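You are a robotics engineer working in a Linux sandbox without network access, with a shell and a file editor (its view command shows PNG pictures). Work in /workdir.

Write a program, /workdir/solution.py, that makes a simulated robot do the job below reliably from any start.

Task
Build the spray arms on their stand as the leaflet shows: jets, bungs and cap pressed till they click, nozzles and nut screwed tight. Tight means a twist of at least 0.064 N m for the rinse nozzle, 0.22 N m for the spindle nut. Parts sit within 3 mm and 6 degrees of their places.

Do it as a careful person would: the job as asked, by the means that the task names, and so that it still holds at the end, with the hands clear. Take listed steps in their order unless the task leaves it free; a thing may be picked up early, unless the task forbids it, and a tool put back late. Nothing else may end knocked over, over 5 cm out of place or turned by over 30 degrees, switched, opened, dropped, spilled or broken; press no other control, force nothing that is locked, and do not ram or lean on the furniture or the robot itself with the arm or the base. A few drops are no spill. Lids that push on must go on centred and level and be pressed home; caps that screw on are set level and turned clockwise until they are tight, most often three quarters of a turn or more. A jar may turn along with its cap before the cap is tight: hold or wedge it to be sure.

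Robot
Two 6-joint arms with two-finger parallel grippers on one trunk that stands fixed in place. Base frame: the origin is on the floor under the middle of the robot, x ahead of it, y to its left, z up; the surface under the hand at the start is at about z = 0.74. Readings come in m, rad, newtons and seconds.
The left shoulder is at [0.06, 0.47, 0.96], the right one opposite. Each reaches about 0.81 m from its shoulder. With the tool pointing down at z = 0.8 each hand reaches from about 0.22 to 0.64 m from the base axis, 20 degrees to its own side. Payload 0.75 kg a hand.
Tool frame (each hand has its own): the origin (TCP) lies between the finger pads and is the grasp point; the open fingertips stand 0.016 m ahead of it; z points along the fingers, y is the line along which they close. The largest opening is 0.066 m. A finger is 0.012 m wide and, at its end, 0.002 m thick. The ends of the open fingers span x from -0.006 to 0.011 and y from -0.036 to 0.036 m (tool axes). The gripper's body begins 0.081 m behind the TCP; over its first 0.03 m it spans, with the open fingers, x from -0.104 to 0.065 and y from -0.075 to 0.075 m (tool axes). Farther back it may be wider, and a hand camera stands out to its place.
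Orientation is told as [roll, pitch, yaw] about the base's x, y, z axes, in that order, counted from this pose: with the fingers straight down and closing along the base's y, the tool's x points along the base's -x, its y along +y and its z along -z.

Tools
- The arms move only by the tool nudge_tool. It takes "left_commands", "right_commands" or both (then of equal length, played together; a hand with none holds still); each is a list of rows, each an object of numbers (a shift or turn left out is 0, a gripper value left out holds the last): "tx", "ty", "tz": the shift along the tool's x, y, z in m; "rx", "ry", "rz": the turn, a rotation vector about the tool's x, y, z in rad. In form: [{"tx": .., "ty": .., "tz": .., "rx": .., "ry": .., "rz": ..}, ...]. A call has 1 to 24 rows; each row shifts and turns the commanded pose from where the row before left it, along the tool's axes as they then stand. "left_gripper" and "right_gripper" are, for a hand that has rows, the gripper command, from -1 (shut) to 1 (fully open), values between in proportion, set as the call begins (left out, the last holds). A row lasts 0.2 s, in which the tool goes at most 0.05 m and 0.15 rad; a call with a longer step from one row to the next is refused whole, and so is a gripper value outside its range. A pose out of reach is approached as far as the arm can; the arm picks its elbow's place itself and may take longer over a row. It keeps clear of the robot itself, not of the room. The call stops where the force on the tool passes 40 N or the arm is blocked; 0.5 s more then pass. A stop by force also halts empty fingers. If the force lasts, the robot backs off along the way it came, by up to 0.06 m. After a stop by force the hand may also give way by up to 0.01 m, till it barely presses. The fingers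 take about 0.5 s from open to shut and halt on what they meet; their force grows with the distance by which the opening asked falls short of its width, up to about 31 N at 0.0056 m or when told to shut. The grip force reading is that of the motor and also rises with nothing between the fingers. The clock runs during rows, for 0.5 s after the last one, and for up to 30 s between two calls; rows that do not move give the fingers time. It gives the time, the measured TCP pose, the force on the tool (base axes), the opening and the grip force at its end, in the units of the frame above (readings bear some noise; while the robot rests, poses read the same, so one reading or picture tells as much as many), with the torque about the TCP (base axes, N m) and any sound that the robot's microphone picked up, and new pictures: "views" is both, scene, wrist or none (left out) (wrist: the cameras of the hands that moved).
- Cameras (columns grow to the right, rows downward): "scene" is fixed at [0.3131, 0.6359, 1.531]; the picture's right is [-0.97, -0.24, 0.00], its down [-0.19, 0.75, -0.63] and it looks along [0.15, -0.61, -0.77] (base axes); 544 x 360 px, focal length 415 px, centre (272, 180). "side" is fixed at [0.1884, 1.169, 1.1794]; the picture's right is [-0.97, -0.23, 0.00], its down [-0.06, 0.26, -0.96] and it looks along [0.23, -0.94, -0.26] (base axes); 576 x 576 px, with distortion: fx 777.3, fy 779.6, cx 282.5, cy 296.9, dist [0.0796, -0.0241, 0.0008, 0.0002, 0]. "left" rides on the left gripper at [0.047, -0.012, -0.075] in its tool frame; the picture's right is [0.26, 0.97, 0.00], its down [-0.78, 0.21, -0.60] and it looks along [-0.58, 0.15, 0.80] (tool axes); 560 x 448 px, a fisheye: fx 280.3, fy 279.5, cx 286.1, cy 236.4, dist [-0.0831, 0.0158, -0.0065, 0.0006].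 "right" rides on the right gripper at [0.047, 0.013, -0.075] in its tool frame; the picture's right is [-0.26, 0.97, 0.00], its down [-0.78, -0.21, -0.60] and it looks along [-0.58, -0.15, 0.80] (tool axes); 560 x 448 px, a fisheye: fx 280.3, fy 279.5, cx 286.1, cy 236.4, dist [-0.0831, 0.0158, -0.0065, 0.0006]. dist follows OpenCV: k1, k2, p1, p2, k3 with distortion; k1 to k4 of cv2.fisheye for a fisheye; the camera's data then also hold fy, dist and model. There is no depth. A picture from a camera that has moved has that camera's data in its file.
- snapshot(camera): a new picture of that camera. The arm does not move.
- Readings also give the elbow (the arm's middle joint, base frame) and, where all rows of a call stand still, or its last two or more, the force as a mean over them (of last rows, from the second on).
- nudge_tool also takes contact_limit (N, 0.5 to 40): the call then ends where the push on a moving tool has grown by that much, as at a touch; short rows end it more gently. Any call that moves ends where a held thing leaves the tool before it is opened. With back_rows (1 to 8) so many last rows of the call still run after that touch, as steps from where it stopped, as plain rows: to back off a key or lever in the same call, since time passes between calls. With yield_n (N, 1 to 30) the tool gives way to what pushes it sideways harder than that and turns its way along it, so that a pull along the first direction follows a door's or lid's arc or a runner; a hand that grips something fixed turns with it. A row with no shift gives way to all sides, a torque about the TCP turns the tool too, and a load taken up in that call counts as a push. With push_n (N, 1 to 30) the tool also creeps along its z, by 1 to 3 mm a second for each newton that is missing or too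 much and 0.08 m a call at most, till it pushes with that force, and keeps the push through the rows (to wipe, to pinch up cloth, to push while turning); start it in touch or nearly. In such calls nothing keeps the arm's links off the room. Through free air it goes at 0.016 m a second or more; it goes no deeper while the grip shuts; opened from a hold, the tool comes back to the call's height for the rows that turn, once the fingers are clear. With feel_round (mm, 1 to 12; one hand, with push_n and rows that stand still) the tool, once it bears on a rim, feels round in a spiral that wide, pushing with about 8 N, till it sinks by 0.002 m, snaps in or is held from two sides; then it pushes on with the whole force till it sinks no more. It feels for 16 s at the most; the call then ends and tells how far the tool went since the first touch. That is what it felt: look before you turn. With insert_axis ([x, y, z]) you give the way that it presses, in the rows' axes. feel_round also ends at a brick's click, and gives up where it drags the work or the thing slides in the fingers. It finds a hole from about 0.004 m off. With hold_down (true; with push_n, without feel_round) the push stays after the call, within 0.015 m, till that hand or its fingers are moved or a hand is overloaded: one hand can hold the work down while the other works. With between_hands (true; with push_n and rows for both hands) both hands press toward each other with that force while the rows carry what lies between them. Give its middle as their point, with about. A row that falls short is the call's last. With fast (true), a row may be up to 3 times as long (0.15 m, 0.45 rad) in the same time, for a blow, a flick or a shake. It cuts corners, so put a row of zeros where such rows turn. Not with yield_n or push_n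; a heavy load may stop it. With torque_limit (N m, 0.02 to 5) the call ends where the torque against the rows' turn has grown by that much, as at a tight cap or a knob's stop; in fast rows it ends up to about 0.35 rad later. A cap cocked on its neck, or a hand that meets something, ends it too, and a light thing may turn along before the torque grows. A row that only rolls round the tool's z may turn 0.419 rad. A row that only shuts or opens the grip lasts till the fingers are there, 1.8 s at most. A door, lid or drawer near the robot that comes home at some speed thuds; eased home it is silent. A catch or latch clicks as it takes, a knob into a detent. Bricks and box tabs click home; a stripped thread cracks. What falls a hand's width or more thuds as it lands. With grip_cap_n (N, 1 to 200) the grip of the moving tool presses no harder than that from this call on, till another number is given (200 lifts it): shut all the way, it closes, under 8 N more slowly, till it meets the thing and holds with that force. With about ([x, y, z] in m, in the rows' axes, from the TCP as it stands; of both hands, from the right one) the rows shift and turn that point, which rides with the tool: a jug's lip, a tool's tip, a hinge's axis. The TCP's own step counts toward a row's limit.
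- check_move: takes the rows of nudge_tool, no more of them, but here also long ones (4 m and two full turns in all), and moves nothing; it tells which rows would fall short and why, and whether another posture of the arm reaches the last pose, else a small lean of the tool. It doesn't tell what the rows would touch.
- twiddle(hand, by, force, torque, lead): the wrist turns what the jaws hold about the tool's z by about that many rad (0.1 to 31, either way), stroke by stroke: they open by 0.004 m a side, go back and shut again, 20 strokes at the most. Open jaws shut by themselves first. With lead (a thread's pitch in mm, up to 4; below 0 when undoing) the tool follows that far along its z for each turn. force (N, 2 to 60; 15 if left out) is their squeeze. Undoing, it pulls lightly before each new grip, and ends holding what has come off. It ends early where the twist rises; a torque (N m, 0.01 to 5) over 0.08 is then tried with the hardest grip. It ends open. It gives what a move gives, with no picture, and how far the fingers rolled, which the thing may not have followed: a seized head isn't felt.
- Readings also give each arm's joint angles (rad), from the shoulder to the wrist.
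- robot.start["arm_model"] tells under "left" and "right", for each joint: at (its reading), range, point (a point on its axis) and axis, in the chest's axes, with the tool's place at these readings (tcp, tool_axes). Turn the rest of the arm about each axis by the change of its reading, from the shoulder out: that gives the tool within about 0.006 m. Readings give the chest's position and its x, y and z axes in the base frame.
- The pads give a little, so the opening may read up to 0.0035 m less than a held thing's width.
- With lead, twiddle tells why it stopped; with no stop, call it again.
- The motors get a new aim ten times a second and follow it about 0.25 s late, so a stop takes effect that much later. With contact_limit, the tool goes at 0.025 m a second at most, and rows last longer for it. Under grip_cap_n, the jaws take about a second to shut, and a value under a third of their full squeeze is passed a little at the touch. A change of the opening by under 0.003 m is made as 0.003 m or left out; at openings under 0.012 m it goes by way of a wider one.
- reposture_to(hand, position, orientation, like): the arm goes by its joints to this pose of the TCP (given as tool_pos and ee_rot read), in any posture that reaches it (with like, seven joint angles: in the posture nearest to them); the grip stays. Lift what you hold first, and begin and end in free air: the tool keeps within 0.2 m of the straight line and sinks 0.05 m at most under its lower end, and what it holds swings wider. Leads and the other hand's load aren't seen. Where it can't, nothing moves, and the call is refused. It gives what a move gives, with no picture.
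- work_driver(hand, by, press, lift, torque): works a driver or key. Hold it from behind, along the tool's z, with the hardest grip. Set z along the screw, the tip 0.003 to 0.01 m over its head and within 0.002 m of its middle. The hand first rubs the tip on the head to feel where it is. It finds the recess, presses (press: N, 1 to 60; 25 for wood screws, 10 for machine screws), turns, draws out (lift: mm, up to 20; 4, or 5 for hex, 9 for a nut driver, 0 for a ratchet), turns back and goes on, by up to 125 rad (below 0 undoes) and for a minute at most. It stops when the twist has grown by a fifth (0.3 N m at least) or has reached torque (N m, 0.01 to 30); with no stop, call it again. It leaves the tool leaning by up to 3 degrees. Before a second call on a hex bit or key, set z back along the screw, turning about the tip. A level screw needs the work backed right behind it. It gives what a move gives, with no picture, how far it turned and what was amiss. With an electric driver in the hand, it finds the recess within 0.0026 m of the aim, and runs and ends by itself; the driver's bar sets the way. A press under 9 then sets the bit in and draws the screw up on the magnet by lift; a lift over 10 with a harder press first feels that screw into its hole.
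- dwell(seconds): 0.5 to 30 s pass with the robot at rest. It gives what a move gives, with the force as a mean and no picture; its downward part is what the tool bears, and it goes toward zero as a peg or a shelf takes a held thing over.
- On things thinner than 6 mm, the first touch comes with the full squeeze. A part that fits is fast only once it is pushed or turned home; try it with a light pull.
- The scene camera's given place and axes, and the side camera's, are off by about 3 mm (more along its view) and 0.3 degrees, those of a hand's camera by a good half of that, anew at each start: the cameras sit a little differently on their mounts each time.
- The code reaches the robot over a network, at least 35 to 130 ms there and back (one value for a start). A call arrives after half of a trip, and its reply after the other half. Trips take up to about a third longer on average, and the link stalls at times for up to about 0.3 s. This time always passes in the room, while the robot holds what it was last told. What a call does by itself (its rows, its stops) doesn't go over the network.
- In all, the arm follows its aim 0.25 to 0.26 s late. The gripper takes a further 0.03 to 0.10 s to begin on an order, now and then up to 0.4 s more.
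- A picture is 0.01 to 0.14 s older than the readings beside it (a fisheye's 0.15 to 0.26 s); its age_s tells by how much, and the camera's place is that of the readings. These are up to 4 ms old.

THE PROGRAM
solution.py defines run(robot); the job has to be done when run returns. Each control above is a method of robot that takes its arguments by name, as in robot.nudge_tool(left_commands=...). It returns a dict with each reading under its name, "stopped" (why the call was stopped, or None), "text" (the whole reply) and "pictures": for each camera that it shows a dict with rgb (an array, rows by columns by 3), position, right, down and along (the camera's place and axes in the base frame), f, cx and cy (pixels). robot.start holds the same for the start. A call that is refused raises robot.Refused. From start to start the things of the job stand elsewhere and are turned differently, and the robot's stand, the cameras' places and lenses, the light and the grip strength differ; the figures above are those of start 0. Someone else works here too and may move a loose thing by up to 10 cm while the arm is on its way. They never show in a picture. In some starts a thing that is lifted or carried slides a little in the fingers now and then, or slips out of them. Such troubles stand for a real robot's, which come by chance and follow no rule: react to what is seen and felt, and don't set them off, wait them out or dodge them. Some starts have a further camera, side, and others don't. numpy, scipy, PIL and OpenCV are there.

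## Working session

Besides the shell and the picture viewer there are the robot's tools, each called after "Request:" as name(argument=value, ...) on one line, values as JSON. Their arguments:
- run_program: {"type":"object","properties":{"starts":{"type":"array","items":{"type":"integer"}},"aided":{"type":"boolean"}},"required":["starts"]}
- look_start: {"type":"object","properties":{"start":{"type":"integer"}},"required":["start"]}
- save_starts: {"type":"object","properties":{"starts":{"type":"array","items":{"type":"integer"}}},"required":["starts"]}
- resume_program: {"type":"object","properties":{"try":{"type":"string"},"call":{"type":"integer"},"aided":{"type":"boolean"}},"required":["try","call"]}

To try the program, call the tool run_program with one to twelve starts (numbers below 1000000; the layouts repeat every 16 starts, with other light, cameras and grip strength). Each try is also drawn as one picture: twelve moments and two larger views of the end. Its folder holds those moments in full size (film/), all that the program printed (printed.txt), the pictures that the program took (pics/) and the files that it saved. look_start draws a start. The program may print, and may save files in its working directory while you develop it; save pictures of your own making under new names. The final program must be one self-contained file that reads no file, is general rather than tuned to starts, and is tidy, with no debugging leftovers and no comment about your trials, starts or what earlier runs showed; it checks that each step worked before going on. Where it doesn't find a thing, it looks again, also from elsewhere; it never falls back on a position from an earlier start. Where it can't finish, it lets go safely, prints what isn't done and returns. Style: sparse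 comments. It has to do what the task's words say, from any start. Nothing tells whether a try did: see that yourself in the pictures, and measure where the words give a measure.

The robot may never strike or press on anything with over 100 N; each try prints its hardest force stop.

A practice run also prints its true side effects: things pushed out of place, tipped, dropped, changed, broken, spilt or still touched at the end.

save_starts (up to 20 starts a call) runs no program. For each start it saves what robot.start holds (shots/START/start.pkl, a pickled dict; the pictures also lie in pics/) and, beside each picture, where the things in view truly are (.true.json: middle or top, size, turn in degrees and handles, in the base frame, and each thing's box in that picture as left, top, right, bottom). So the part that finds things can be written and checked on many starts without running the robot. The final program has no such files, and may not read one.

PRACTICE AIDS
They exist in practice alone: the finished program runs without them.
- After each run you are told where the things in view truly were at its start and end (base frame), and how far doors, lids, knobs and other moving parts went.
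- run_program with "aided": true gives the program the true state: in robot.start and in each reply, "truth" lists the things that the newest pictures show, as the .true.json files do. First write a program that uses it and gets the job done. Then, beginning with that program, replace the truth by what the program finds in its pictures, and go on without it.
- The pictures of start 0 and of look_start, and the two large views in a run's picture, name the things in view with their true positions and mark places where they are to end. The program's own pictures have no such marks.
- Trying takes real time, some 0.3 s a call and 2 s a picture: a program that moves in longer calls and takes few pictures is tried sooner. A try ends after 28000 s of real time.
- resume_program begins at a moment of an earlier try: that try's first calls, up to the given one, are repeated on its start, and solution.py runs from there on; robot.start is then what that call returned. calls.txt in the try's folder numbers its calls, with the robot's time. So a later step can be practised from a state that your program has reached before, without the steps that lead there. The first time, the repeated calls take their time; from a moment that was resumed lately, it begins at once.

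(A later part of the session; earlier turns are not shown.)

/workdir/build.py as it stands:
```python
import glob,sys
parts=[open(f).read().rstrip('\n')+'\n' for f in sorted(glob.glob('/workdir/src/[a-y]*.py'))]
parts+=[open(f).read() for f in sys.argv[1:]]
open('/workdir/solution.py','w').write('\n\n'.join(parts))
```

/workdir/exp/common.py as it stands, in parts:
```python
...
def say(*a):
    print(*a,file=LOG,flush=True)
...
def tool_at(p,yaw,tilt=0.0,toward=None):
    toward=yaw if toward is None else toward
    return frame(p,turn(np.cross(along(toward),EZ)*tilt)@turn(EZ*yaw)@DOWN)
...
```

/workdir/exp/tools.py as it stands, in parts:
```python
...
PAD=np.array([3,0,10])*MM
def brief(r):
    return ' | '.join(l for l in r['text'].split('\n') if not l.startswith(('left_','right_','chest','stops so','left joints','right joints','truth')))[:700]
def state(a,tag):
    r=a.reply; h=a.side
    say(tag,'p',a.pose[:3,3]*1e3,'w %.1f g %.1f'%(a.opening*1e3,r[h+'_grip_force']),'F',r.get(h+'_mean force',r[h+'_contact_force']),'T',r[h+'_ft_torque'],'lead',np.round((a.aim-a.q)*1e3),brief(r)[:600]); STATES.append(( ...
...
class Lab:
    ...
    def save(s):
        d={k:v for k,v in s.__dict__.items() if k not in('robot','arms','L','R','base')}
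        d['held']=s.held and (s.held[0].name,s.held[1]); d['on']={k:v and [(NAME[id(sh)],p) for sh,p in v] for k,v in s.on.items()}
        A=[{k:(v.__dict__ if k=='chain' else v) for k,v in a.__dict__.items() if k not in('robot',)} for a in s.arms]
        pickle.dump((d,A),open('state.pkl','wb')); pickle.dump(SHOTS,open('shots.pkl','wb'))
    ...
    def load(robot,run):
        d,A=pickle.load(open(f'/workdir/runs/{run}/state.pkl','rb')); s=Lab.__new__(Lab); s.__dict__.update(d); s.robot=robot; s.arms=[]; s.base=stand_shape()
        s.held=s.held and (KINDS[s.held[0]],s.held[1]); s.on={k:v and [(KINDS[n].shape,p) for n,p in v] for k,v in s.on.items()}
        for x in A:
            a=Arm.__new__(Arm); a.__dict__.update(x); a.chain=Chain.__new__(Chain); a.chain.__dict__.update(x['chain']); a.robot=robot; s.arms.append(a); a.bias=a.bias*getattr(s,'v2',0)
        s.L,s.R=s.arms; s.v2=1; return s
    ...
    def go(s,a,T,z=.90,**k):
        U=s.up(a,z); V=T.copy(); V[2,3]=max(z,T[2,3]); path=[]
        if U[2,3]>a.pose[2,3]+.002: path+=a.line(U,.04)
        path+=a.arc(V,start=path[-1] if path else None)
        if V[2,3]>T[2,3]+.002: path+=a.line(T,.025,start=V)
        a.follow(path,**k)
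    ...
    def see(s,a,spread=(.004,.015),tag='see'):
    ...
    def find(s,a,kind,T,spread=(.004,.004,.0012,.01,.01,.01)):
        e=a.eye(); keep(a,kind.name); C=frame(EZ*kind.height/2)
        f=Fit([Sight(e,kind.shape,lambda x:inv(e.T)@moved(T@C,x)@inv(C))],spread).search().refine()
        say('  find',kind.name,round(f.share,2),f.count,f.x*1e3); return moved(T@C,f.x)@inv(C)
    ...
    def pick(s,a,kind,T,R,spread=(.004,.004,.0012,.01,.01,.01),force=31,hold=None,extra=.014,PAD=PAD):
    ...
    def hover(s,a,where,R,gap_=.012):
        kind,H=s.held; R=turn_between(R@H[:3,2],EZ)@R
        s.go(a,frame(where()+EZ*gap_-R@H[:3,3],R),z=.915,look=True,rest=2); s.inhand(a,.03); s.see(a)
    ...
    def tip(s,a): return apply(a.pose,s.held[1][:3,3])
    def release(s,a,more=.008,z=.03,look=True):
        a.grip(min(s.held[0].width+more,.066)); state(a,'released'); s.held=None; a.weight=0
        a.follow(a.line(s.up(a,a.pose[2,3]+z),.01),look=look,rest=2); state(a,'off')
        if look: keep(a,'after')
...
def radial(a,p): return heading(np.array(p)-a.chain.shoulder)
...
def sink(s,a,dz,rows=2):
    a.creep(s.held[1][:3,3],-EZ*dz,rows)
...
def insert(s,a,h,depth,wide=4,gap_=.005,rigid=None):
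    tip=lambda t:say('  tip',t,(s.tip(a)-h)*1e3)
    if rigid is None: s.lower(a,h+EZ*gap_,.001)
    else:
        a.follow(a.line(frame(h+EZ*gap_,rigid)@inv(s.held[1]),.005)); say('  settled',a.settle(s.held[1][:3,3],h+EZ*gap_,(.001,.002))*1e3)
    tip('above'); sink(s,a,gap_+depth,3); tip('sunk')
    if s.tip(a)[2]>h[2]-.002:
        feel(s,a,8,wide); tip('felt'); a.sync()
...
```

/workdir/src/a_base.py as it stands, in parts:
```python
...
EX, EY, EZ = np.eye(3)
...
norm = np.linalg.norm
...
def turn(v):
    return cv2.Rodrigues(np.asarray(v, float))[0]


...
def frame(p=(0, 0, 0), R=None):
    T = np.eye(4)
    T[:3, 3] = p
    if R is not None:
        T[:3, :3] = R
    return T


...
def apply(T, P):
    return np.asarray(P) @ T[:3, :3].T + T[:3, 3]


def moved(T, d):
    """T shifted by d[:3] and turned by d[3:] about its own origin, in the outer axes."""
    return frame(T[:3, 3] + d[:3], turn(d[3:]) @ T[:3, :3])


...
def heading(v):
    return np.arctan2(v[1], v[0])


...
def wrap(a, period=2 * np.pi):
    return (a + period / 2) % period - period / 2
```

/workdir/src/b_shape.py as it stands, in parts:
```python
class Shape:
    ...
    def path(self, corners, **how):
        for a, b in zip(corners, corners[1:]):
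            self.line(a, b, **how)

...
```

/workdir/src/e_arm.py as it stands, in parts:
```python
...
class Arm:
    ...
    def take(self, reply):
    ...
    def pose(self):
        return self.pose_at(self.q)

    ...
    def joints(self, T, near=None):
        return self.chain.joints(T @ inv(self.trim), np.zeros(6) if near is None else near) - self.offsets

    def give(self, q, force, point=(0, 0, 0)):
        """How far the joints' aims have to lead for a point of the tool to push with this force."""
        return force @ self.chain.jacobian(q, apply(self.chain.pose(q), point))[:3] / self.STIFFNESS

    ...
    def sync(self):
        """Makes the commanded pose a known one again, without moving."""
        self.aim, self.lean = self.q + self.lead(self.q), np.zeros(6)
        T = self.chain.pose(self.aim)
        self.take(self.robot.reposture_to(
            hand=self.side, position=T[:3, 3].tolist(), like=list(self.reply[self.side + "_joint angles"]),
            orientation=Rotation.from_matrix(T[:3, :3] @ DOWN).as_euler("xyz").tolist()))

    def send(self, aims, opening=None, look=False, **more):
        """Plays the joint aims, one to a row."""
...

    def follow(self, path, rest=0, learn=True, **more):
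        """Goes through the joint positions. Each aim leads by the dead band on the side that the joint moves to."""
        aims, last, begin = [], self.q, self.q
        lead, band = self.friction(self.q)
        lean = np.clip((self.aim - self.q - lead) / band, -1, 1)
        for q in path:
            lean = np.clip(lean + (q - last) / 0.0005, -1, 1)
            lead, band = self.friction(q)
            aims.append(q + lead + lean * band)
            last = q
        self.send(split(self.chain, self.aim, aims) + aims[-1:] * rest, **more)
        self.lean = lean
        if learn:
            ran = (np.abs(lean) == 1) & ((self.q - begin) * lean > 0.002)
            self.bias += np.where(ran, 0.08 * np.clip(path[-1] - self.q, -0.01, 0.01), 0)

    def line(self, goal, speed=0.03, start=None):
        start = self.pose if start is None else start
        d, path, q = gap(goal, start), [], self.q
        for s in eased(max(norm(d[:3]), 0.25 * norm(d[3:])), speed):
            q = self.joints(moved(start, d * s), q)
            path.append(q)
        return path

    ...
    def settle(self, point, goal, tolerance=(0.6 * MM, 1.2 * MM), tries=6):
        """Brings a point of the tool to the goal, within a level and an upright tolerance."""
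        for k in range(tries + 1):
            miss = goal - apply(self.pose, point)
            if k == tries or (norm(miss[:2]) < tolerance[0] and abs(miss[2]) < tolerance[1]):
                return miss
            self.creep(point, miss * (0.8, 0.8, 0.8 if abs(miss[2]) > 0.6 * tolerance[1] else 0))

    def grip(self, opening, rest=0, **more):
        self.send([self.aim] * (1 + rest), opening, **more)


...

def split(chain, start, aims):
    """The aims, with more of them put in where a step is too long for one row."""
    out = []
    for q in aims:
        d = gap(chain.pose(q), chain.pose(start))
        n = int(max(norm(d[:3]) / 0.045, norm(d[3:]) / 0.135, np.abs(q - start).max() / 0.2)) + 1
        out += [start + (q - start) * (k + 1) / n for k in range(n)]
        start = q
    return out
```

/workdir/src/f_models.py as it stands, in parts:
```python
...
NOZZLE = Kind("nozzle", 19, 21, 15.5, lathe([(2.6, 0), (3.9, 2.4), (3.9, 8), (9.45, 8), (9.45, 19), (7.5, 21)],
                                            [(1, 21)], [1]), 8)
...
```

```bash
cd /workdir && cat runs/015_start9/log.txt | grep -v "^lifted" | sed 's/ T \[[^]]*\]//; s/ sd .*//' | cut -c1-300; tail -1 runs/015_start9/calls.txt
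```

```text
tilt 16.04281826366304
  find bung 0.0 0 [0. 0. 0. 0. 0. 0.]
  first [ 88.53  37.56 -10.9 ]
row 1 steps farther than a row can; nothing moved
85 167.8 s nudge_tool
```

```bash
cd /workdir && tail -1 runs/012_start9/calls.txt
```

```text
140 282.4 s nudge_tool
```

Request:
resume_program(try="012_start9", call=140, aided=true)

```text
start 9: the program ran to its end; ended at 418 s after 77 calls; force stops 0; side effects: sa nozzle1 is still touched; picture: runs/016_start9/film.png
truly, at the start (base frame, m): spindle stand middle [0.493, -0.007, 0.801], turned 9.0 degrees; wide wash arm middle [0.44, 0.332, 0.753], turned 0.0 degrees; narrow rinse arm middle [0.434, -0.34, 0.751], turned -1.0 degrees; bearing ring middle [0.435, -0.221, 0.755], turned 89.0 degrees; bearing ring middle [0.435, -0.275, 0.755], turned 89.0 degrees; spacer sleeve middle [0.504, -0.165, 0.75], turned -171.0 degrees; wash jet middle [0.467, 0.394, 0.747], turned 14.0 degrees; wash jet middle [0.365, 0.22, 0.756], turned 90.0 degrees; wash jet middle [0.415, 0.265, 0.756], turned 90.0 degrees; wash jet middle [0.415, 0.22, 0.756], turned 90.0 degrees; wash jet middle [0.463, 0.292, 0.751], turned 8.0 degrees; wash jet middle [0.465, 0.22, 0.756], turned 90.0 degrees; end bung middle [0.52, 0.265, 0.756], turned 90.0 degrees; end bung middle [0.527, 0.193, 0.754], turned -164.0 degrees; rinse nozzle middle [0.401, -0.421, 0.75], turned 157.0 degrees; rinse nozzle middle [0.395, -0.161, 0.75], turned -148.0 degrees
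truly, at the end (base frame, m): spindle stand middle [0.362, -0.004, 0.801], turned 7.0 degrees; wide wash arm middle [0.362, -0.004, 0.781], turned 7.0 degrees; narrow rinse arm middle [0.362, -0.003, 0.817], turned 97.0 degrees; bearing ring middle [0.362, -0.003, 0.768], turned 103.0 degrees; bearing ring middle [0.435, -0.275, 0.755], turned 89.0 degrees; spacer sleeve middle [0.363, -0.004, 0.8], turned -156.0 degrees; wash jet middle [0.467, 0.394, 0.747], turned 14.0 degrees; wash jet middle [0.29, -0.012, 0.794], turned 60.0 degrees; wash jet middle [0.433, 0.005, 0.793], turned 73.0 degrees; wash jet middle [0.259, -0.017, 0.793], turned 59.0 degrees; wash jet middle [0.464, 0.289, 0.752], turned -46.0 degrees; wash jet middle [0.465, 0.01, 0.794], turned 75.0 degrees; end bung middle [0.497, 0.014, 0.793], turned 71.0 degrees; end bung middle [0.526, 0.193, 0.754], turned -164.0 degrees; rinse nozzle middle [0.401, -0.421, 0.75], turned 157.0 degrees; rinse nozzle middle [0.378, -0.12, 0.83], turned -135.0 degrees
```

```bash
cd /workdir && cat runs/016_start9/log.txt | grep -v "^lifted" | sed 's/ T \[[^]]*\]//; s/ sd .*//' | cut -c1-300; tail -1 runs/016_start9/calls.txt
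```

```text
tilt 16.04281826366304
  find bung 0.93 81 [ 3.59 -0.17  0.09 -1.69 -5.35  0.  ]
  first [-1.11  0.13 -0.5 ]
  settled [-0.07  0.23  0.55]
gripped p [531.33 254.77 773.45] w 20.7 g 28.1 F [3.16, -1.41, -0.25] lead [ -3. -33.  -0.  -1.  -5.  -5.] time: 292.5
  held bung 0.94 51 [-0.01  0.13  0.85 -3.14 -3.16  0.89]
  held bung 0.83 45 [-0.15  0.02  0.33 -0.79  6.5   0.22]
  see 0.8 267 [-0.47  1.48 -0.62 -6.48  3.51  0.68  0.21  0.38 -7.35  0.    0.    0.   -0.6   0.  ]
  first [ 2.48 -1.33  3.88]
  settled [ 0.16 -0.11  0.51] 304.1
  tip above [-0.16  0.11  4.49]
  tip sunk [ 2.76 -1.67 -1.2 ]
the left arm was stopped: stopped in row 2 (left hand): it sank and bears again, or is held from two sides; the commanded pose is now the measured one
feel 9.4s p [506.63   3.1  810.02] w 20.7 g 28.1 F [0.31, 0.72, 8.32] lead [ -0. -25.  -9.   1.  -2.   0.] time: 314.7 | the left tool went since the first touch: [-0.0034, 0.0039, -0.0051] | stopped in row 2 (left hand): it sank and bears again, or is held from two sides; the commanded pose is now 
  tip felt [-0.87  3.25 -6.88]
press 4 -6.1 p [506.58   2.61 810.81] w 20.7 g 27.8 F [-1.1, 1.4, 1.7] lead [  0. -14.  -3.   1.   0.   0.] time: 316.7
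press 8 -6.1 p [506.64   2.86 810.83] w 20.7 g 28.1 F [0.0, 0.2, 5.6] lead [ 0. -4.  1. -1.  3.  0.] time: 317.9
press 12 -7.8 p [506.74   3.51 809.15] w 20.7 g 28.1 F [0.0, 0.7, 8.1] lead [-1.  4.  5. -3.  7.  1.] time: 319.2
press 16 -8.2 p [506.55   3.98 808.67] w 20.7 g 28.0 F [0.9, -0.5, 13.2] lead [-1. 14.  9. -4.  8.  1.] time: 320.4
press 20 -11.6 p [506.61   4.26 805.32] w 20.7 g 28.0 F [4.1, -4.5, 13.8] lead [-2. 18. 14. -3. 14.  1.] time: 321.6 | heard: snap
released p [506.33   2.17 807.78] w 30.4 g 0.0 F [0.83, -1.06, -0.75] lead [  2. -36.   7.  -3. -11.   3.] time: 323.4
off p [506.53   1.37 838.2 ] w 30.4 g 0.1 F [0.86, -1.13, -1.85] lead [  2. -48.  -1.  -0.  -7.  -1.] time: 325.4
  see 0.87 297 [ 1.85  0.68 -0.54 -9.04  4.63 -2.21 -0.07  0.69  1.94  0.    0.    0.   -0.88  0.  ]
  find bung 0.79 69 [  0.15  -0.19  -0.87 -13.53  -3.07  -0.01]
  find spacer 0.88 74 [-0.73 -0.69 -1.61 -0.55  2.08 -0.  ]
  first [-0.91  0.03 -2.3 ]
  settled [-1.46 -0.17 -1.99]
gripped p [ 516.96 -182.09  764.51] w 19.5 g 28.0 F [-0.74, -3.05, 17.12] lead [21. 14.  6. 11. -5. -3.] time: 342.3
  held spacer 1.0 52 [-0.68 -0.17 -0.36 -0.59  6.82  0.01]
  held spacer 0.95 50 [-0.28  0.04  0.4   0.1   4.44 -0.  ]
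  see 0.9 513 [ 1.62  0.37  0.68 -1.87  4.98 -0.01 -0.29  0.11  0.67  0.    0.    0.    1.67  0.  ]
  first [-0.81  0.26  2.84]
  settled [-0.19 -0.05 -0.54] 354.4
  tip above [0.19 0.05 5.54]
  tip sunk [ 0.76  0.11 -6.15]
down 0.083 p [373.25 -10.83 849.  ] w 19.5 g 28.1 F [0.8, 0.2, 0.8] lead [ 2. -5. -4.  1. -3. -1.] time: 357.3
down 0.051 p [373.25 -10.85 816.2 ] w 19.5 g 27.6 F [-0.5, 0.2, 1.0] lead [  2.  -9.   4.   0. -12.  -0.] time: 359.1
released p [373.9  -10.74 814.48] w 29.6 g 0.2 F [0.24, 0.64, 0.8] lead [ 2. -9. -1.  3. -2. -2.] time: 360.1
off p [373.47 -11.55 912.98] w 29.6 g 0.0 F [0.64, 0.19, -1.62] lead [  2. -32. -32.   3.  16.  -1.] time: 363.3
  see 0.83 619 [ 1.14  0.58  0.3  -1.69  4.68  0.66 -0.37  0.16  1.47  0.    0.    0.    1.22  0.  ]
  find narrow arm 0.97 181 [-7.12 -0.46 -2.05 -1.72 -1.99 -9.63]
  first [0.36 1.75 0.93]
  settled [-0.48  0.62  0.91]
gripped p [ 438.48 -350.49  760.35] w 19.9 g 27.8 F [0.53, 0.17, -0.64] lead [  5. -29. -14.  -0.   2.   3.] time: 372.7
  held narrow arm 0.9 139 [ 0.07 -0.14 -0.01  2.13  0.12  2.01]
  held narrow arm 0.89 141 [-0.15 -0.02 -0.04  4.28  1.09  0.65]
  see 0.86 630 [ 1.15  0.15  0.27 -1.64  5.32  0.53 -0.33  0.21  3.46  0.    0.    0.    0.86  0.  ]
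  settled [-0.23  0.63 -0.35]
  tip above [ 0.23 -0.63  5.35]
  tip sunk [ 1.3  -0.13 -6.67]
down 0.083 p [370.92  -9.6  840.41] w 19.9 g 27.8 F [0.2, 0.8, -0.7] lead [  2. -10.  -3.   2.  -3.  -0.] time: 390.5
down 0.069 p [370.94  -9.1  827.31] w 19.9 g 28.2 F [-1.5, -3.3, 3.2] lead [  2. -10.   2.   2.  -9.   6.] time: 391.7
released p [371.48 -10.09 821.19] w 27.7 g 0.1 F [-0.26, -0.87, 1.62] lead [  4. -16.  -7.   2.   5.   1.] time: 392.7
off p [371.54 -11.   889.74] w 27.7 g 0.1 F [0.17, 0.35, -2.16] lead [  2. -35. -27.   5.  13.  -3.] time: 395.5
  see 0.84 862 [ 0.53  0.14  0.15 -1.07  3.1  -0.24 -0.43  0.14  4.51  0.37  0.29 -2.55  0.95 -0.1 ]
narrow [   0.12    0.25   69.9    -4.86   -1.68 1568.24]
  find nozzle 0.98 84 [-0.14 -1.51 -0.92  0.4  -2.11 -0.  ]
  first [-3.72  1.04 -2.91]
  settled [-2.82  1.9  -1.27]
gripped p [ 399.5  -170.03  766.95] w 17.5 g 27.8 F [5.56, -1.59, 7.76] lead [ 34.  -1.   8.   8.   6. -16.] time: 408.6
  held nozzle 0.89 49 [ -0.54  -0.16  -0.18   7.1  -18.63   0.03]
  held nozzle 0.85 47 [ 0.01  0.11 -0.13  3.69 -1.06  0.04]
  see 0.76 484 [ 1.15  0.49 -0.21  1.52  0.93 -3.35 -0.38  0.23  2.64  0.02 -0.31 -6.59  0.03 -0.14]
  first [-0.68  0.02  0.05]
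  settled [-0.68  0.02  0.05] 416.3
  tip above [ 0.68 -0.02  4.95]
  tip sunk [ 1.38  0.97 -5.25]
nozzle in p [ 384.54 -129.19  846.74] w 17.5 g 27.4 F [-3.8, -5.1, 2.0] lead [  0.  -7. -11.   4.  -4.   0.] time: 417.5
217 417.5 s nudge_tool
```

```bash
cd /workdir
cat > exp/e8.py <<'E'
def run(robot):
    s=Lab.load(robot,'016_start9'); L,R=s.arms; top=lambda:apply(s.stand,(0,0,.122)); V=lambda y,t=0:tool_at((0,0,0),y,t)[:3,:3]; h=s.h
    def twiddle(a,**k):
        t0=a.reply['time']; a.take(robot.twiddle(hand=a.side,**k)); state(a,'twiddle %s %.1fs'%(k,a.reply['time']-t0))
    def check(a,kind,T,z=.03):
        a.sync(); s.release(a,z=z); s.see(a); s.find(a,kind,T(),(.0005,.0005,.003,.03,.03,.01))
    try:
        for k in range(2): sink(s,R,.003); say('  tip',(s.tip(R)-h)*1e3); state(R,'in')
        twiddle(R,by=6.3,force=15,torque=.1,lead=1.0); say('  tip',(s.tip(R)-h)*1e3)
        twiddle(R,by=12,force=15,torque=.1,lead=1.0); say('  tip',(s.tip(R)-h)*1e3)
        check(R,NOZZLE,lambda:s.frames[2]@frame((-.118,0,.006))); s.on['narrow'].append((NOZZLE.shape,(-.118,0,.006)))
        s.pick(R,NOZZLE,frame((.339,-.160,.74)),V(1.3,.35),hold=.017,extra=.01)
        hole=lambda:apply(s.stand,(0,.058,.084)); s.hover(R,hole,V(radial(R,hole())-.5,.35)); h=apply(s.frames[2],(.058,0,.014)); s.h=h; insert(s,R,h,.008); state(R,'nozzle in'); say('  tip',(s.tip(R)-h)*1e3)
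    except (Trouble,robot.Refused) as e: say(e)
    finally: s.save()
E
python3 build.py exp/common.py exp/tools.py exp/e8.py
```

```text
(no output)
```

Request:
resume_program(try="016_start9", call=217, aided=true)

```text
start 9: the program ran to its end; ended at 554 s after 26 calls; force stops 0; side effects: sa nozzle3 is still touched; picture: runs/017_start9/film.png
truly, at the start (base frame, m): spindle stand middle [0.493, -0.007, 0.801], turned 9.0 degrees; wide wash arm middle [0.44, 0.332, 0.753], turned 0.0 degrees; narrow rinse arm middle [0.434, -0.34, 0.751], turned -1.0 degrees; bearing ring middle [0.435, -0.221, 0.755], turned 89.0 degrees; bearing ring middle [0.435, -0.275, 0.755], turned 89.0 degrees; spacer sleeve middle [0.504, -0.165, 0.75], turned -171.0 degrees; wash jet middle [0.467, 0.394, 0.747], turned 14.0 degrees; wash jet middle [0.365, 0.22, 0.756], turned 90.0 degrees; wash jet middle [0.415, 0.265, 0.756], turned 90.0 degrees; wash jet middle [0.415, 0.22, 0.756], turned 90.0 degrees; wash jet middle [0.463, 0.292, 0.751], turned 8.0 degrees; wash jet middle [0.465, 0.22, 0.756], turned 90.0 degrees; end bung middle [0.52, 0.265, 0.756], turned 90.0 degrees; end bung middle [0.527, 0.193, 0.754], turned -164.0 degrees; rinse nozzle middle [0.401, -0.421, 0.75], turned 157.0 degrees; rinse nozzle middle [0.395, -0.161, 0.75], turned -148.0 degrees
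truly, at the end (base frame, m): spindle stand middle [0.362, -0.004, 0.801], turned 7.0 degrees; wide wash arm middle [0.362, -0.003, 0.781], turned 7.0 degrees; narrow rinse arm middle [0.363, -0.004, 0.817], turned 97.0 degrees; bearing ring middle [0.362, -0.003, 0.768], turned 103.0 degrees; bearing ring middle [0.435, -0.275, 0.755], turned 89.0 degrees; spacer sleeve middle [0.363, -0.004, 0.8], turned -156.0 degrees; wash jet middle [0.467, 0.394, 0.747], turned 14.0 degrees; wash jet middle [0.291, -0.012, 0.794], turned 60.0 degrees; wash jet middle [0.433, 0.006, 0.793], turned 73.0 degrees; wash jet middle [0.259, -0.017, 0.793], turned 59.0 degrees; wash jet middle [0.464, 0.289, 0.752], turned -46.0 degrees; wash jet middle [0.465, 0.01, 0.794], turned 75.0 degrees; end bung middle [0.497, 0.014, 0.792], turned 71.0 degrees; end bung middle [0.526, 0.193, 0.754], turned -164.0 degrees; rinse nozzle middle [0.401, -0.421, 0.75], turned 157.0 degrees; rinse nozzle middle [0.377, -0.121, 0.827], turned -104.0 degrees
```

```bash
cd /workdir && cat runs/017_start9/log.txt | grep -v "^lifted" | sed 's/ sd .*//' | cut -c1-600; tail -1 runs/017_start9/calls.txt
```

```text
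  tip [ 1.22  0.78 -6.41]
in p [ 384.41 -129.35  845.58] w 17.5 g 27.6 F [-3.3, -4.5, 4.5] T [-0.09, 0.17, 0.01] lead [  0.  -1. -17.   3.  -3.   2.] time: 418.5
  tip [ 1.39  0.78 -6.59]
in p [ 384.6  -129.33  845.4 ] w 17.5 g 27.6 F [-9.0, -9.5, 10.8] T [0.05, 0.08, -0.02] lead [  1.   6. -18.   3.  -4.   3.] time: 419.5
twiddle {'by': 6.3, 'force': 15, 'torque': 0.1, 'lead': 1.0} 26.7s p [ 382.31 -130.2   841.08] w 28.9 g 0.0 F [-0.75, -1.2, -1.12] T [0.09, -0.05, 0.0] lead [ -4.   1. -25.  10.  -1. -12.] time: 446.2 | fingers rolled: 6.301 | strokes: 4
  tip [ -0.94  -0.39 -10.89]
twiddle {'by': 12, 'force': 15, 'torque': 0.1, 'lead': 1.0} 69.8s p [ 382.27 -128.88  848.9 ] w 65.9 g 0.1 F [-0.31, -0.42, 0.27] T [-0.09, 0.07, 0.0] lead [   -5.    23.   -35.    11.     0. -2572.] time: 516.0 | fingers rolled: 12.008 | strokes: 5
  tip [-0.47  2.3  -3.12]
released p [ 381.88 -129.09  849.22] w 26.9 g 0.1 F [-1.09, -1.16, -0.83] T [0.04, -0.09, 0.01] lead [  2. -19.  -7.  -1.  -2.   1.] time: 518.2
off p [ 382.19 -128.85  879.04] w 26.9 g 0.1 F [0.14, 0.25, -2.02] T [0.05, -0.04, 0.02] lead [  1. -36. -11.   1.   1.  -3.] time: 520.2
  see 0.82 411 [ 0.49 -0.36  0.23 -4.25  3.06  1.82 -0.1  -0.    1.36  0.41  0.35 -4.24  1.14 -0.11]
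  find nozzle 0.81 70 [-0.35  0.15 -0.91 10.69  3.36  0.  ]
  find nozzle 0.92 79 [ 1.29  0.52 -0.72 -1.8   0.77  0.  ]
  first [0.53 0.58 1.51]
  settled [ 0.51 -0.43  0.35]
gripped p [ 340.49 -159.44  766.31] w 17.5 g 27.8 F [-1.65, -1.52, 1.37] T [0.0, 0.05, 0.0] lead [ -2.  -6. -10.  17.  -3. -21.] time: 538.7
  held nozzle 0.98 52 [  0.36  -0.16  -0.04   1.21 -26.21  -0.42]
  held nozzle 0.98 52 [-0.05 -0.02  0.37  3.87  3.39 -1.31]
  see 0.86 500 [-0.2   1.23 -0.01 -4.78  1.36  0.66 -0.45  0.64  4.24 -0.15  0.58 -3.85 -0.   -0.84]
  first [ 0.12 -2.02 -3.67]
  settled [0.27 0.98 1.57] 552.9
  tip above [-0.27 -0.98  3.43]
  tip sunk [ 0.31 -0.11 -5.03]
nozzle in p [365.36  45.46 845.83] w 17.5 g 28.3 F [-3.5, -6.8, 3.9] T [0.08, -0.03, -0.03] lead [ -0.   2. -20.  -2.   4.   1.] time: 554.1
  tip [ 0.31 -0.11 -5.03]
243 554.1 s nudge_tool
```

```bash
cd /workdir && cat >> exp/tools.py <<'E'
def roll(a,by,**k):
    n=int(abs(by)/.4)+1; kw={}
    if k.pop('look',False): kw['views']='wrist'
    a.take(a.robot.nudge_tool(**{a.side+'_commands':[{'rz':by/n}]*n+[{'rz':0.}]*k.pop('rest',0)},**k,**kw)); a.aim=a.aim+np.r_[0,0,0,0,0,by]
def near_truth(a,name,p):
    T=[t for t in a.reply.get('truth',[]) if name in t['name'] and norm(np.array(t['centre'][:2])-p[:2])<.03]
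    return T and (T[0]['centre'][2],T[0]['yaw'],T[0]['tilt'])
E
cat > exp/e9.py <<'E'
def run(robot):
    s=Lab.load(robot,'016_start9'); L,R=s.arms; h=s.h
    def log(t): r=R.reply; say(t,'q5 %.2f'%R.q[5],'z %.1f'%((s.tip(R)-h)[2]*1e3),'F',r['right_contact_force'],'T',r['right_ft_torque'],'w %.1f g %.1f'%(R.opening*1e3,r['right_grip_force']),near_truth(R,'nozzle',h),brief(r))
    try:
        for k in range(1): sink(s,R,.003); log('in')
        R.grip(0,grip_cap_n=10); log('cap')
        for k in range(6):
            while R.aim[5]<1.7: roll(R,1.0,look=True,rest=1); log('turn')
            R.grip(.028); log('open'); roll(R,-2.4-R.aim[5]); log('back'); R.grip(0,grip_cap_n=10); log('shut')
    except (Trouble,robot.Refused) as e: say(e)
    finally: s.save()
E
python3 build.py exp/common.py exp/tools.py exp/e9.py
```

```text
(no output)
```

Request:
resume_program(try="016_start9", call=217, aided=true)

```text
start 9: the program ran to its end; ended at 496 s after 47 calls; force stops 0; side effects: none; picture: runs/018_start9/film.png
truly, at the start (base frame, m): spindle stand middle [0.493, -0.007, 0.801], turned 9.0 degrees; wide wash arm middle [0.44, 0.332, 0.753], turned 0.0 degrees; narrow rinse arm middle [0.434, -0.34, 0.751], turned -1.0 degrees; bearing ring middle [0.435, -0.221, 0.755], turned 89.0 degrees; bearing ring middle [0.435, -0.275, 0.755], turned 89.0 degrees; spacer sleeve middle [0.504, -0.165, 0.75], turned -171.0 degrees; wash jet middle [0.467, 0.394, 0.747], turned 14.0 degrees; wash jet middle [0.365, 0.22, 0.756], turned 90.0 degrees; wash jet middle [0.415, 0.265, 0.756], turned 90.0 degrees; wash jet middle [0.415, 0.22, 0.756], turned 90.0 degrees; wash jet middle [0.463, 0.292, 0.751], turned 8.0 degrees; wash jet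 middle [0.465, 0.22, 0.756], turned 90.0 degrees; end bung middle [0.52, 0.265, 0.756], turned 90.0 degrees; end bung middle [0.527, 0.193, 0.754], turned -164.0 degrees; rinse nozzle middle [0.401, -0.421, 0.75], turned 157.0 degrees; rinse nozzle middle [0.395, -0.161, 0.75], turned -148.0 degrees
truly, at the end (base frame, m): spindle stand middle [0.362, -0.004, 0.801], turned 7.0 degrees; wide wash arm middle [0.362, -0.004, 0.781], turned 7.0 degrees; narrow rinse arm middle [0.362, -0.005, 0.817], turned 96.0 degrees; bearing ring middle [0.362, -0.003, 0.768], turned 103.0 degrees; bearing ring middle [0.435, -0.275, 0.755], turned 89.0 degrees; spacer sleeve middle [0.363, -0.004, 0.8], turned -156.0 degrees; wash jet middle [0.467, 0.394, 0.747], turned 14.0 degrees; wash jet middle [0.29, -0.012, 0.794], turned 59.0 degrees; wash jet middle [0.433, 0.005, 0.793], turned 73.0 degrees; wash jet middle [0.258, -0.016, 0.793], turned 58.0 degrees; wash jet middle [0.464, 0.289, 0.752], turned -46.0 degrees; wash jet middle [0.465, 0.009, 0.794], turned 75.0 degrees; end bung middle [0.496, 0.013, 0.793], turned 71.0 degrees; end bung middle [0.526, 0.193, 0.754], turned -164.0 degrees; rinse nozzle middle [0.401, -0.421, 0.75], turned 157.0 degrees; rinse nozzle middle [0.375, -0.122, 0.829], turned 29.0 degrees
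```

```bash
cd /workdir && cat runs/018_start9/log.txt | cut -c1-220; tail -1 runs/018_start9/calls.txt
```

```text
in q5 0.07 z -6.4 F [-3.3, -4.5, 4.5] T [-0.09, 0.17, 0.01] w 17.5 g 27.6 (0.829, -135.0, 0) time: 418.5
cap q5 0.07 z -6.6 F [-7.0, -6.3, 5.1] T [0.06, 0.01, -0.03] w 17.9 g 11.8 (0.829, -135.0, 0) time: 419.8
turn q5 1.06 z -6.9 F [-4.2, -6.9, 6.5] T [-0.01, 0.04, 0.04] w 17.9 g 11.6 (0.829, 169.0, 1) time: 421.2
turn q5 2.06 z -6.9 F [-7.9, -8.9, 9.8] T [-0.1, 0.14, 0.02] w 17.9 g 11.3 (0.829, 112.0, 2) time: 422.7
open q5 2.07 z -7.9 F [-2.3, -2.1, 0.2] T [-0.01, 0.08, 0.0] w 28.1 g 0.0 (0.829, 112.0, 0) time: 423.5
back q5 -2.39 z -8.8 F [-2.4, -1.3, 1.0] T [-0.05, 0.04, 0.03] w 28.1 g 0.0 (0.829, 112.0, 0) time: 426.5
shut q5 -2.40 z -9.2 F [-0.4, -2.6, 5.0] T [-0.08, 0.09, -0.02] w 17.9 g 8.3 (0.829, 113.0, 0) time: 428.1
turn q5 -1.42 z -9.2 F [-3.1, -9.0, 10.0] T [-0.02, 0.05, 0.15] w 14.0 g 6.3 (0.829, 98.0, 2) time: 429.5
turn q5 -0.42 z -8.8 F [0.9, -0.7, -0.2] T [-0.05, 0.07, 0.0] w 0.0 g 0.0 (0.829, -178.0, 0) time: 431.1 | stopped in row 4 (right hand): the held thing left the tool; the commanded pose is now the measured one
turn q5 0.57 z -8.8 F [1.0, -2.7, 2.2] T [0.06, 0.0, 0.04] w 0.0 g 0.1 (0.829, -176.0, 0) time: 432.5
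turn q5 1.58 z -8.7 F [1.1, -2.1, 1.2] T [-0.13, 0.01, 0.06] w 0.0 g 1.0 (0.829, -140.0, 0) time: 433.9
turn q5 2.58 z -8.7 F [0.3, 0.1, 0.0] T [-0.05, 0.07, 0.02] w 0.0 g 0.1 (0.829, -105.0, 0) time: 435.4
open q5 2.58 z -6.9 F [3.4, -1.7, 2.5] T [0.05, -0.03, -0.01] w 27.3 g 0.0 (0.83, -127.0, 2) time: 436.4
back q5 -2.42 z -8.5 F [1.1, 2.2, 1.5] T [-0.07, 0.03, 0.0] w 28.1 g 0.1 (0.829, 40.0, 0) time: 439.7
shut q5 -2.42 z -7.4 F [2.4, 2.2, 0.5] T [0.11, -0.07, -0.02] w 0.0 g 19.4 (0.829, -22.0, 0) time: 442.1
turn q5 -1.43 z -7.7 F [0.5, -0.4, 0.1] T [0.03, 0.0, -0.03] w 0.0 g 19.7 (0.829, -21.0, 0) time: 443.5
turn q5 -0.43 z -7.7 F [0.9, 0.3, -0.7] T [0.0, -0.03, 0.04] w 0.0 g 18.8 (0.829, -22.0, 0) time: 444.9
turn q5 0.57 z -7.7 F [1.3, -2.1, 2.0] T [-0.05, 0.03, 0.06] w 0.0 g 19.5 (0.829, -20.0, 0) time: 446.3
turn q5 1.57 z -7.8 F [2.3, -0.4, 2.5] T [-0.06, 0.06, 0.01] w 0.0 g 19.5 (0.829, 20.0, 0) time: 447.7
turn q5 2.58 z -7.9 F [-0.7, -0.8, -0.6] T [0.06, -0.06, 0.02] w 0.0 g 19.2 (0.829, 43.0, 0) time: 449.1
open q5 2.58 z -6.5 F [3.2, -1.5, 3.2] T [0.12, -0.08, -0.07] w 27.3 g 0.0 (0.83, 22.0, 1) time: 450.1
back q5 -2.42 z -6.3 F [0.1, 0.5, 1.0] T [-0.09, 0.07, 0.03] w 28.1 g 0.1 (0.829, -146.0, 0) time: 453.3
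shut q5 -2.42 z -6.2 F [-1.1, -1.0, 1.6] T [0.03, -0.03, 0.03] w 0.0 g 6.7 (0.829, 178.0, 0) time: 455.5
turn q5 -1.43 z -6.4 F [0.5, 1.0, 0.0] T [-0.06, 0.0, 0.03] w 0.0 g 6.8 (0.829, 178.0, 0) time: 456.9
turn q5 -0.43 z -6.4 F [1.0, 0.3, 1.5] T [-0.07, 0.06, 0.02] w 0.0 g 6.4 (0.829, 178.0, 0) time: 458.3
turn q5 0.57 z -6.4 F [-1.5, -2.5, 0.4] T [0.02, -0.09, 0.02] w 0.0 g 6.1 (0.829, 179.0, 0) time: 459.7
turn q5 1.57 z -6.4 F [0.1, -1.3, 0.3] T [0.08, -0.08, 0.07] w 0.0 g 6.5 (0.829, -133.0, 1) time: 461.1
turn q5 2.57 z -6.9 F [-1.2, -1.3, -0.8] T [0.07, -0.04, 0.02] w 0.0 g 6.3 (0.829, -115.0, 0) time: 462.6
open q5 2.58 z -5.4 F [5.0, 0.9, 5.5] T [0.01, 0.04, -0.04] w 27.3 g 0.1 (0.83, -133.0, 3) time: 463.6
back q5 -2.41 z -5.9 F [-0.6, -0.8, 1.3] T [-0.01, 0.02, -0.02] w 28.1 g 0.0 (0.829, 70.0, 0) time: 466.8
shut q5 -2.42 z -6.1 F [-1.0, -1.7, 0.5] T [0.04, -0.07, 0.01] w 0.0 g 8.5 (0.829, 53.0, 0) time: 469.0
turn q5 -1.42 z -6.7 F [-0.1, -0.3, 0.4] T [0.06, -0.09, -0.01] w 0.0 g 8.0 (0.829, 49.0, 0) time: 470.4
turn q5 -0.42 z -6.8 F [0.7, 0.2, 1.2] T [0.06, -0.02, 0.01] w 0.0 g 8.4 (0.829, 49.0, 0) time: 471.8
turn q5 0.57 z -6.8 F [1.3, -2.0, 1.6] T [-0.01, 0.04, 0.03] w 0.0 g 8.0 (0.829, 49.0, 0) time: 473.2
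turn q5 1.57 z -7.1 F [0.9, -1.7, 2.3] T [-0.11, 0.14, 0.05] w 0.0 g 8.0 (0.829, 52.0, 0) time: 474.6
turn q5 2.58 z -7.2 F [0.8, -0.1, 0.9] T [-0.06, 0.05, 0.02] w 0.0 g 7.8 (0.829, 51.0, 0) time: 476.0
open q5 2.58 z -5.9 F [2.1, -1.1, 3.1] T [0.06, -0.06, -0.07] w 27.3 g 0.0 (0.83, 32.0, 2) time: 477.0
back q5 -2.41 z -7.0 F [-1.4, -1.0, 0.7] T [0.07, -0.05, -0.02] w 28.1 g 0.1 (0.829, -153.0, 0) time: 480.2
shut q5 -2.42 z -7.1 F [0.7, 1.7, 0.0] T [-0.04, 0.06, 0.0] w 0.0 g 11.6 (0.829, 167.0, 0) time: 482.4
turn q5 -1.43 z -7.1 F [-2.5, -1.6, -0.9] T [0.04, -0.13, 0.01] w 0.0 g 12.1 (0.829, 167.0, 0) time: 483.8
turn q5 -0.42 z -7.1 F [1.3, -0.5, 0.4] T [-0.06, 0.04, 0.02] w 0.0 g 12.4 (0.829, 167.0, 0) time: 485.2
turn q5 0.57 z -7.2 F [-0.4, -2.7, 0.5] T [0.03, -0.06, 0.01] w 0.0 g 12.1 (0.829, 168.0, 0) time: 486.6
turn q5 1.58 z -7.2 F [1.9, -1.3, 1.7] T [-0.05, 0.04, 0.03] w 0.0 g 12.1 (0.829, -155.0, 1) time: 488.0
turn q5 2.57 z -7.8 F [-0.1, -0.8, -0.7] T [0.05, -0.08, -0.02] w 0.0 g 12.0 (0.829, -132.0, 0) time: 489.4
open q5 2.58 z -6.3 F [5.2, -0.2, 2.4] T [0.06, 0.01, -0.01] w 27.3 g 0.2 (0.829, -155.0, 0) time: 490.5
back q5 -2.41 z -6.4 F [-1.1, -0.3, 1.3] T [0.03, 0.04, 0.01] w 28.1 g 0.1 (0.829, 40.0, 0) time: 493.7
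shut q5 -2.42 z -6.5 F [-1.4, -1.8, -0.3] T [0.05, -0.07, -0.03] w 0.0 g 16.7 (0.829, 29.0, 0) time: 495.9
264 495.9 s nudge_tool
```

```bash
cd /workdir
python3 - <<'E'
s=open('/workdir/src/e_arm.py').read()
s=s.replace("self.send(split(self.chain, self.aim, aims) + aims[-1:] * rest, **more)","self.send(split(self.chain, self.aim, aims, 2.9 if more.get(\"fast\") else 1) + aims[-1:] * rest, **more)")
s=s.replace("def split(chain, start, aims):","def split(chain, start, aims, scale=1):").replace("np.abs(q - start).max() / 0.2)) + 1","np.abs(q - start).max() / 0.2) / scale) + 1")
s=s.replace("    def follow(self, path, rest=0, learn=True, **more):","    def follow(self, path, rest=0, learn=True, push=0.0, **more):")
s=s.replace("aims.append(q + lead + lean * band)","aims.append(q + lead + lean * band + (self.give(q, -EZ * push) if push else 0))")
open('/workdir/src/e_arm.py','w').write(s)
E
cat >> exp/tools.py <<'E'
def swing(a,P,R0,t0,t1,step=.3):
    q=a.q; path=[]
    for t in np.linspace(t0,t1,int(abs(t1-t0)/step)+2)[1:]:
        R=turn(-EZ*t)@R0; q=a.joints(frame(P-R@PAD,R),q); path.append(q)
    return path
def strokes(s,a,kind,P,R0,half,forces,parts=2,look=False,width=None,push=3):
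    def log(t):
        r=a.reply; F=np.array(r[a.side+'_contact_force']); T=r[a.side+'_ft_torque'][2]+np.cross(a.pose[:3,3]-apply(a.pose,PAD),F)[2]
        say(t,'off',np.round((apply(a.pose,PAD)-P)*1e3,1),'F',F,'T %.2f'%T,'w %.1f g %.1f'%(a.opening*1e3,r[a.side+'_grip_force']),'lead5 %.0f'%((a.aim-a.q)[5]*1e3),near_truth(a,kind.name,P) or '',brief(r))
    now=wrap(heading(R0[:,1])-heading(a.pose[:3,1])); width=width or kind.width-.001
    for F in forces:
        a.follow(swing(a,P,R0,now,-half),fast=True,opening=width+.011); log('back'); a.settle(PAD,P,(.002,.0015),2)
        a.grip(max(width-F/31*.0056,0)); log('shut %g'%F); ts=np.linspace(-half,half,parts+1)
        for t0,t1 in zip(ts,ts[1:]): a.follow(swing(a,P,R0,t0,t1),fast=True,learn=False,push=push,look=look and t1==half); log(' turn')
        a.grip(width+.011); now=half
E
cat > exp/e9.py <<'E'
def run(robot):
    s=Lab.load(robot,'017_start9'); L,R=s.arms; h=s.h; V=lambda y,t=0:tool_at((0,0,0),y,t)[:3,:3]
    try:
        R.grip(.029); s.held=None; az=radial(R,h); P=h+EZ*.0095
        strokes(s,R,NOZZLE,P,V(az,.35),.8,[12]*5,1)
        R.follow(R.line(moved(R.pose,np.r_[0,0,.03,0,0,0]),.01),look=True,rest=2); s.see(R); s.find(R,NOZZLE,s.frames[2]@frame((.058,0,.006)),(.0005,.0005,.003,.03,.03,.01))
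        h=apply(s.frames[2],(-.118,0,.014)); az=radial(R,h); s.go(R,frame(h+EZ*.035,V(az)),look=True,rest=2); s.see(R); h=apply(s.frames[2],(-.118,0,.014)); s.find(R,NOZZLE,s.frames[2]@frame((-.118,0,.006)),(.0005,.0005,.003,.03,.03,.01)); say(near_truth(R,'nozzle',h))
        P=h+EZ*.0085; R.follow(R.line(frame(P-V(az)@PAD,V(az)),.01))
        strokes(s,R,NOZZLE,P,V(az),1.5,[6,6,10,10,15,15,22,31,31],3,True)
    except (Trouble,robot.Refused) as e: say(e)
    finally: s.save()
E
python3 build.py exp/common.py exp/tools.py exp/e9.py
```

```text
(no output)
```

Request:
resume_program(try="017_start9", call=243, aided=true)

```text
start 9: the program ran to its end; ended at 681 s after 86 calls; force stops 0; side effects: none; picture: runs/019_start9/film.png
truly, at the start (base frame, m): spindle stand middle [0.493, -0.007, 0.801], turned 9.0 degrees; wide wash arm middle [0.44, 0.332, 0.753], turned 0.0 degrees; narrow rinse arm middle [0.434, -0.34, 0.751], turned -1.0 degrees; bearing ring middle [0.435, -0.221, 0.755], turned 89.0 degrees; bearing ring middle [0.435, -0.275, 0.755], turned 89.0 degrees; spacer sleeve middle [0.504, -0.165, 0.75], turned -171.0 degrees; wash jet middle [0.467, 0.394, 0.747], turned 14.0 degrees; wash jet middle [0.365, 0.22, 0.756], turned 90.0 degrees; wash jet middle [0.415, 0.265, 0.756], turned 90.0 degrees; wash jet middle [0.415, 0.22, 0.756], turned 90.0 degrees; wash jet middle [0.463, 0.292, 0.751], turned 8.0 degrees; wash jet middle [0.465, 0.22, 0.756], turned 90.0 degrees; end bung middle [0.52, 0.265, 0.756], turned 90.0 degrees; end bung middle [0.527, 0.193, 0.754], turned -164.0 degrees; rinse nozzle middle [0.401, -0.421, 0.75], turned 157.0 degrees; rinse nozzle middle [0.395, -0.161, 0.75], turned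 -148.0 degrees
truly, at the end (base frame, m): spindle stand middle [0.362, -0.004, 0.801], turned 7.0 degrees; wide wash arm middle [0.362, -0.003, 0.781], turned 7.0 degrees; narrow rinse arm middle [0.362, -0.003, 0.817], turned 97.0 degrees; bearing ring middle [0.362, -0.003, 0.768], turned 103.0 degrees; bearing ring middle [0.435, -0.275, 0.755], turned 89.0 degrees; spacer sleeve middle [0.363, -0.004, 0.8], turned -157.0 degrees; wash jet middle [0.467, 0.394, 0.747], turned 14.0 degrees; wash jet middle [0.29, -0.012, 0.794], turned 59.0 degrees; wash jet middle [0.433, 0.005, 0.793], turned 73.0 degrees; wash jet middle [0.258, -0.016, 0.793], turned 58.0 degrees; wash jet middle [0.464, 0.289, 0.752], turned -46.0 degrees; wash jet middle [0.465, 0.009, 0.794], turned 75.0 degrees; end bung middle [0.497, 0.013, 0.793], turned 71.0 degrees; end bung middle [0.526, 0.193, 0.754], turned -164.0 degrees; rinse nozzle middle [0.401, -0.421, 0.75], turned 157.0 degrees; rinse nozzle middle [0.377, -0.12, 0.826], turned -135.0 degrees
```

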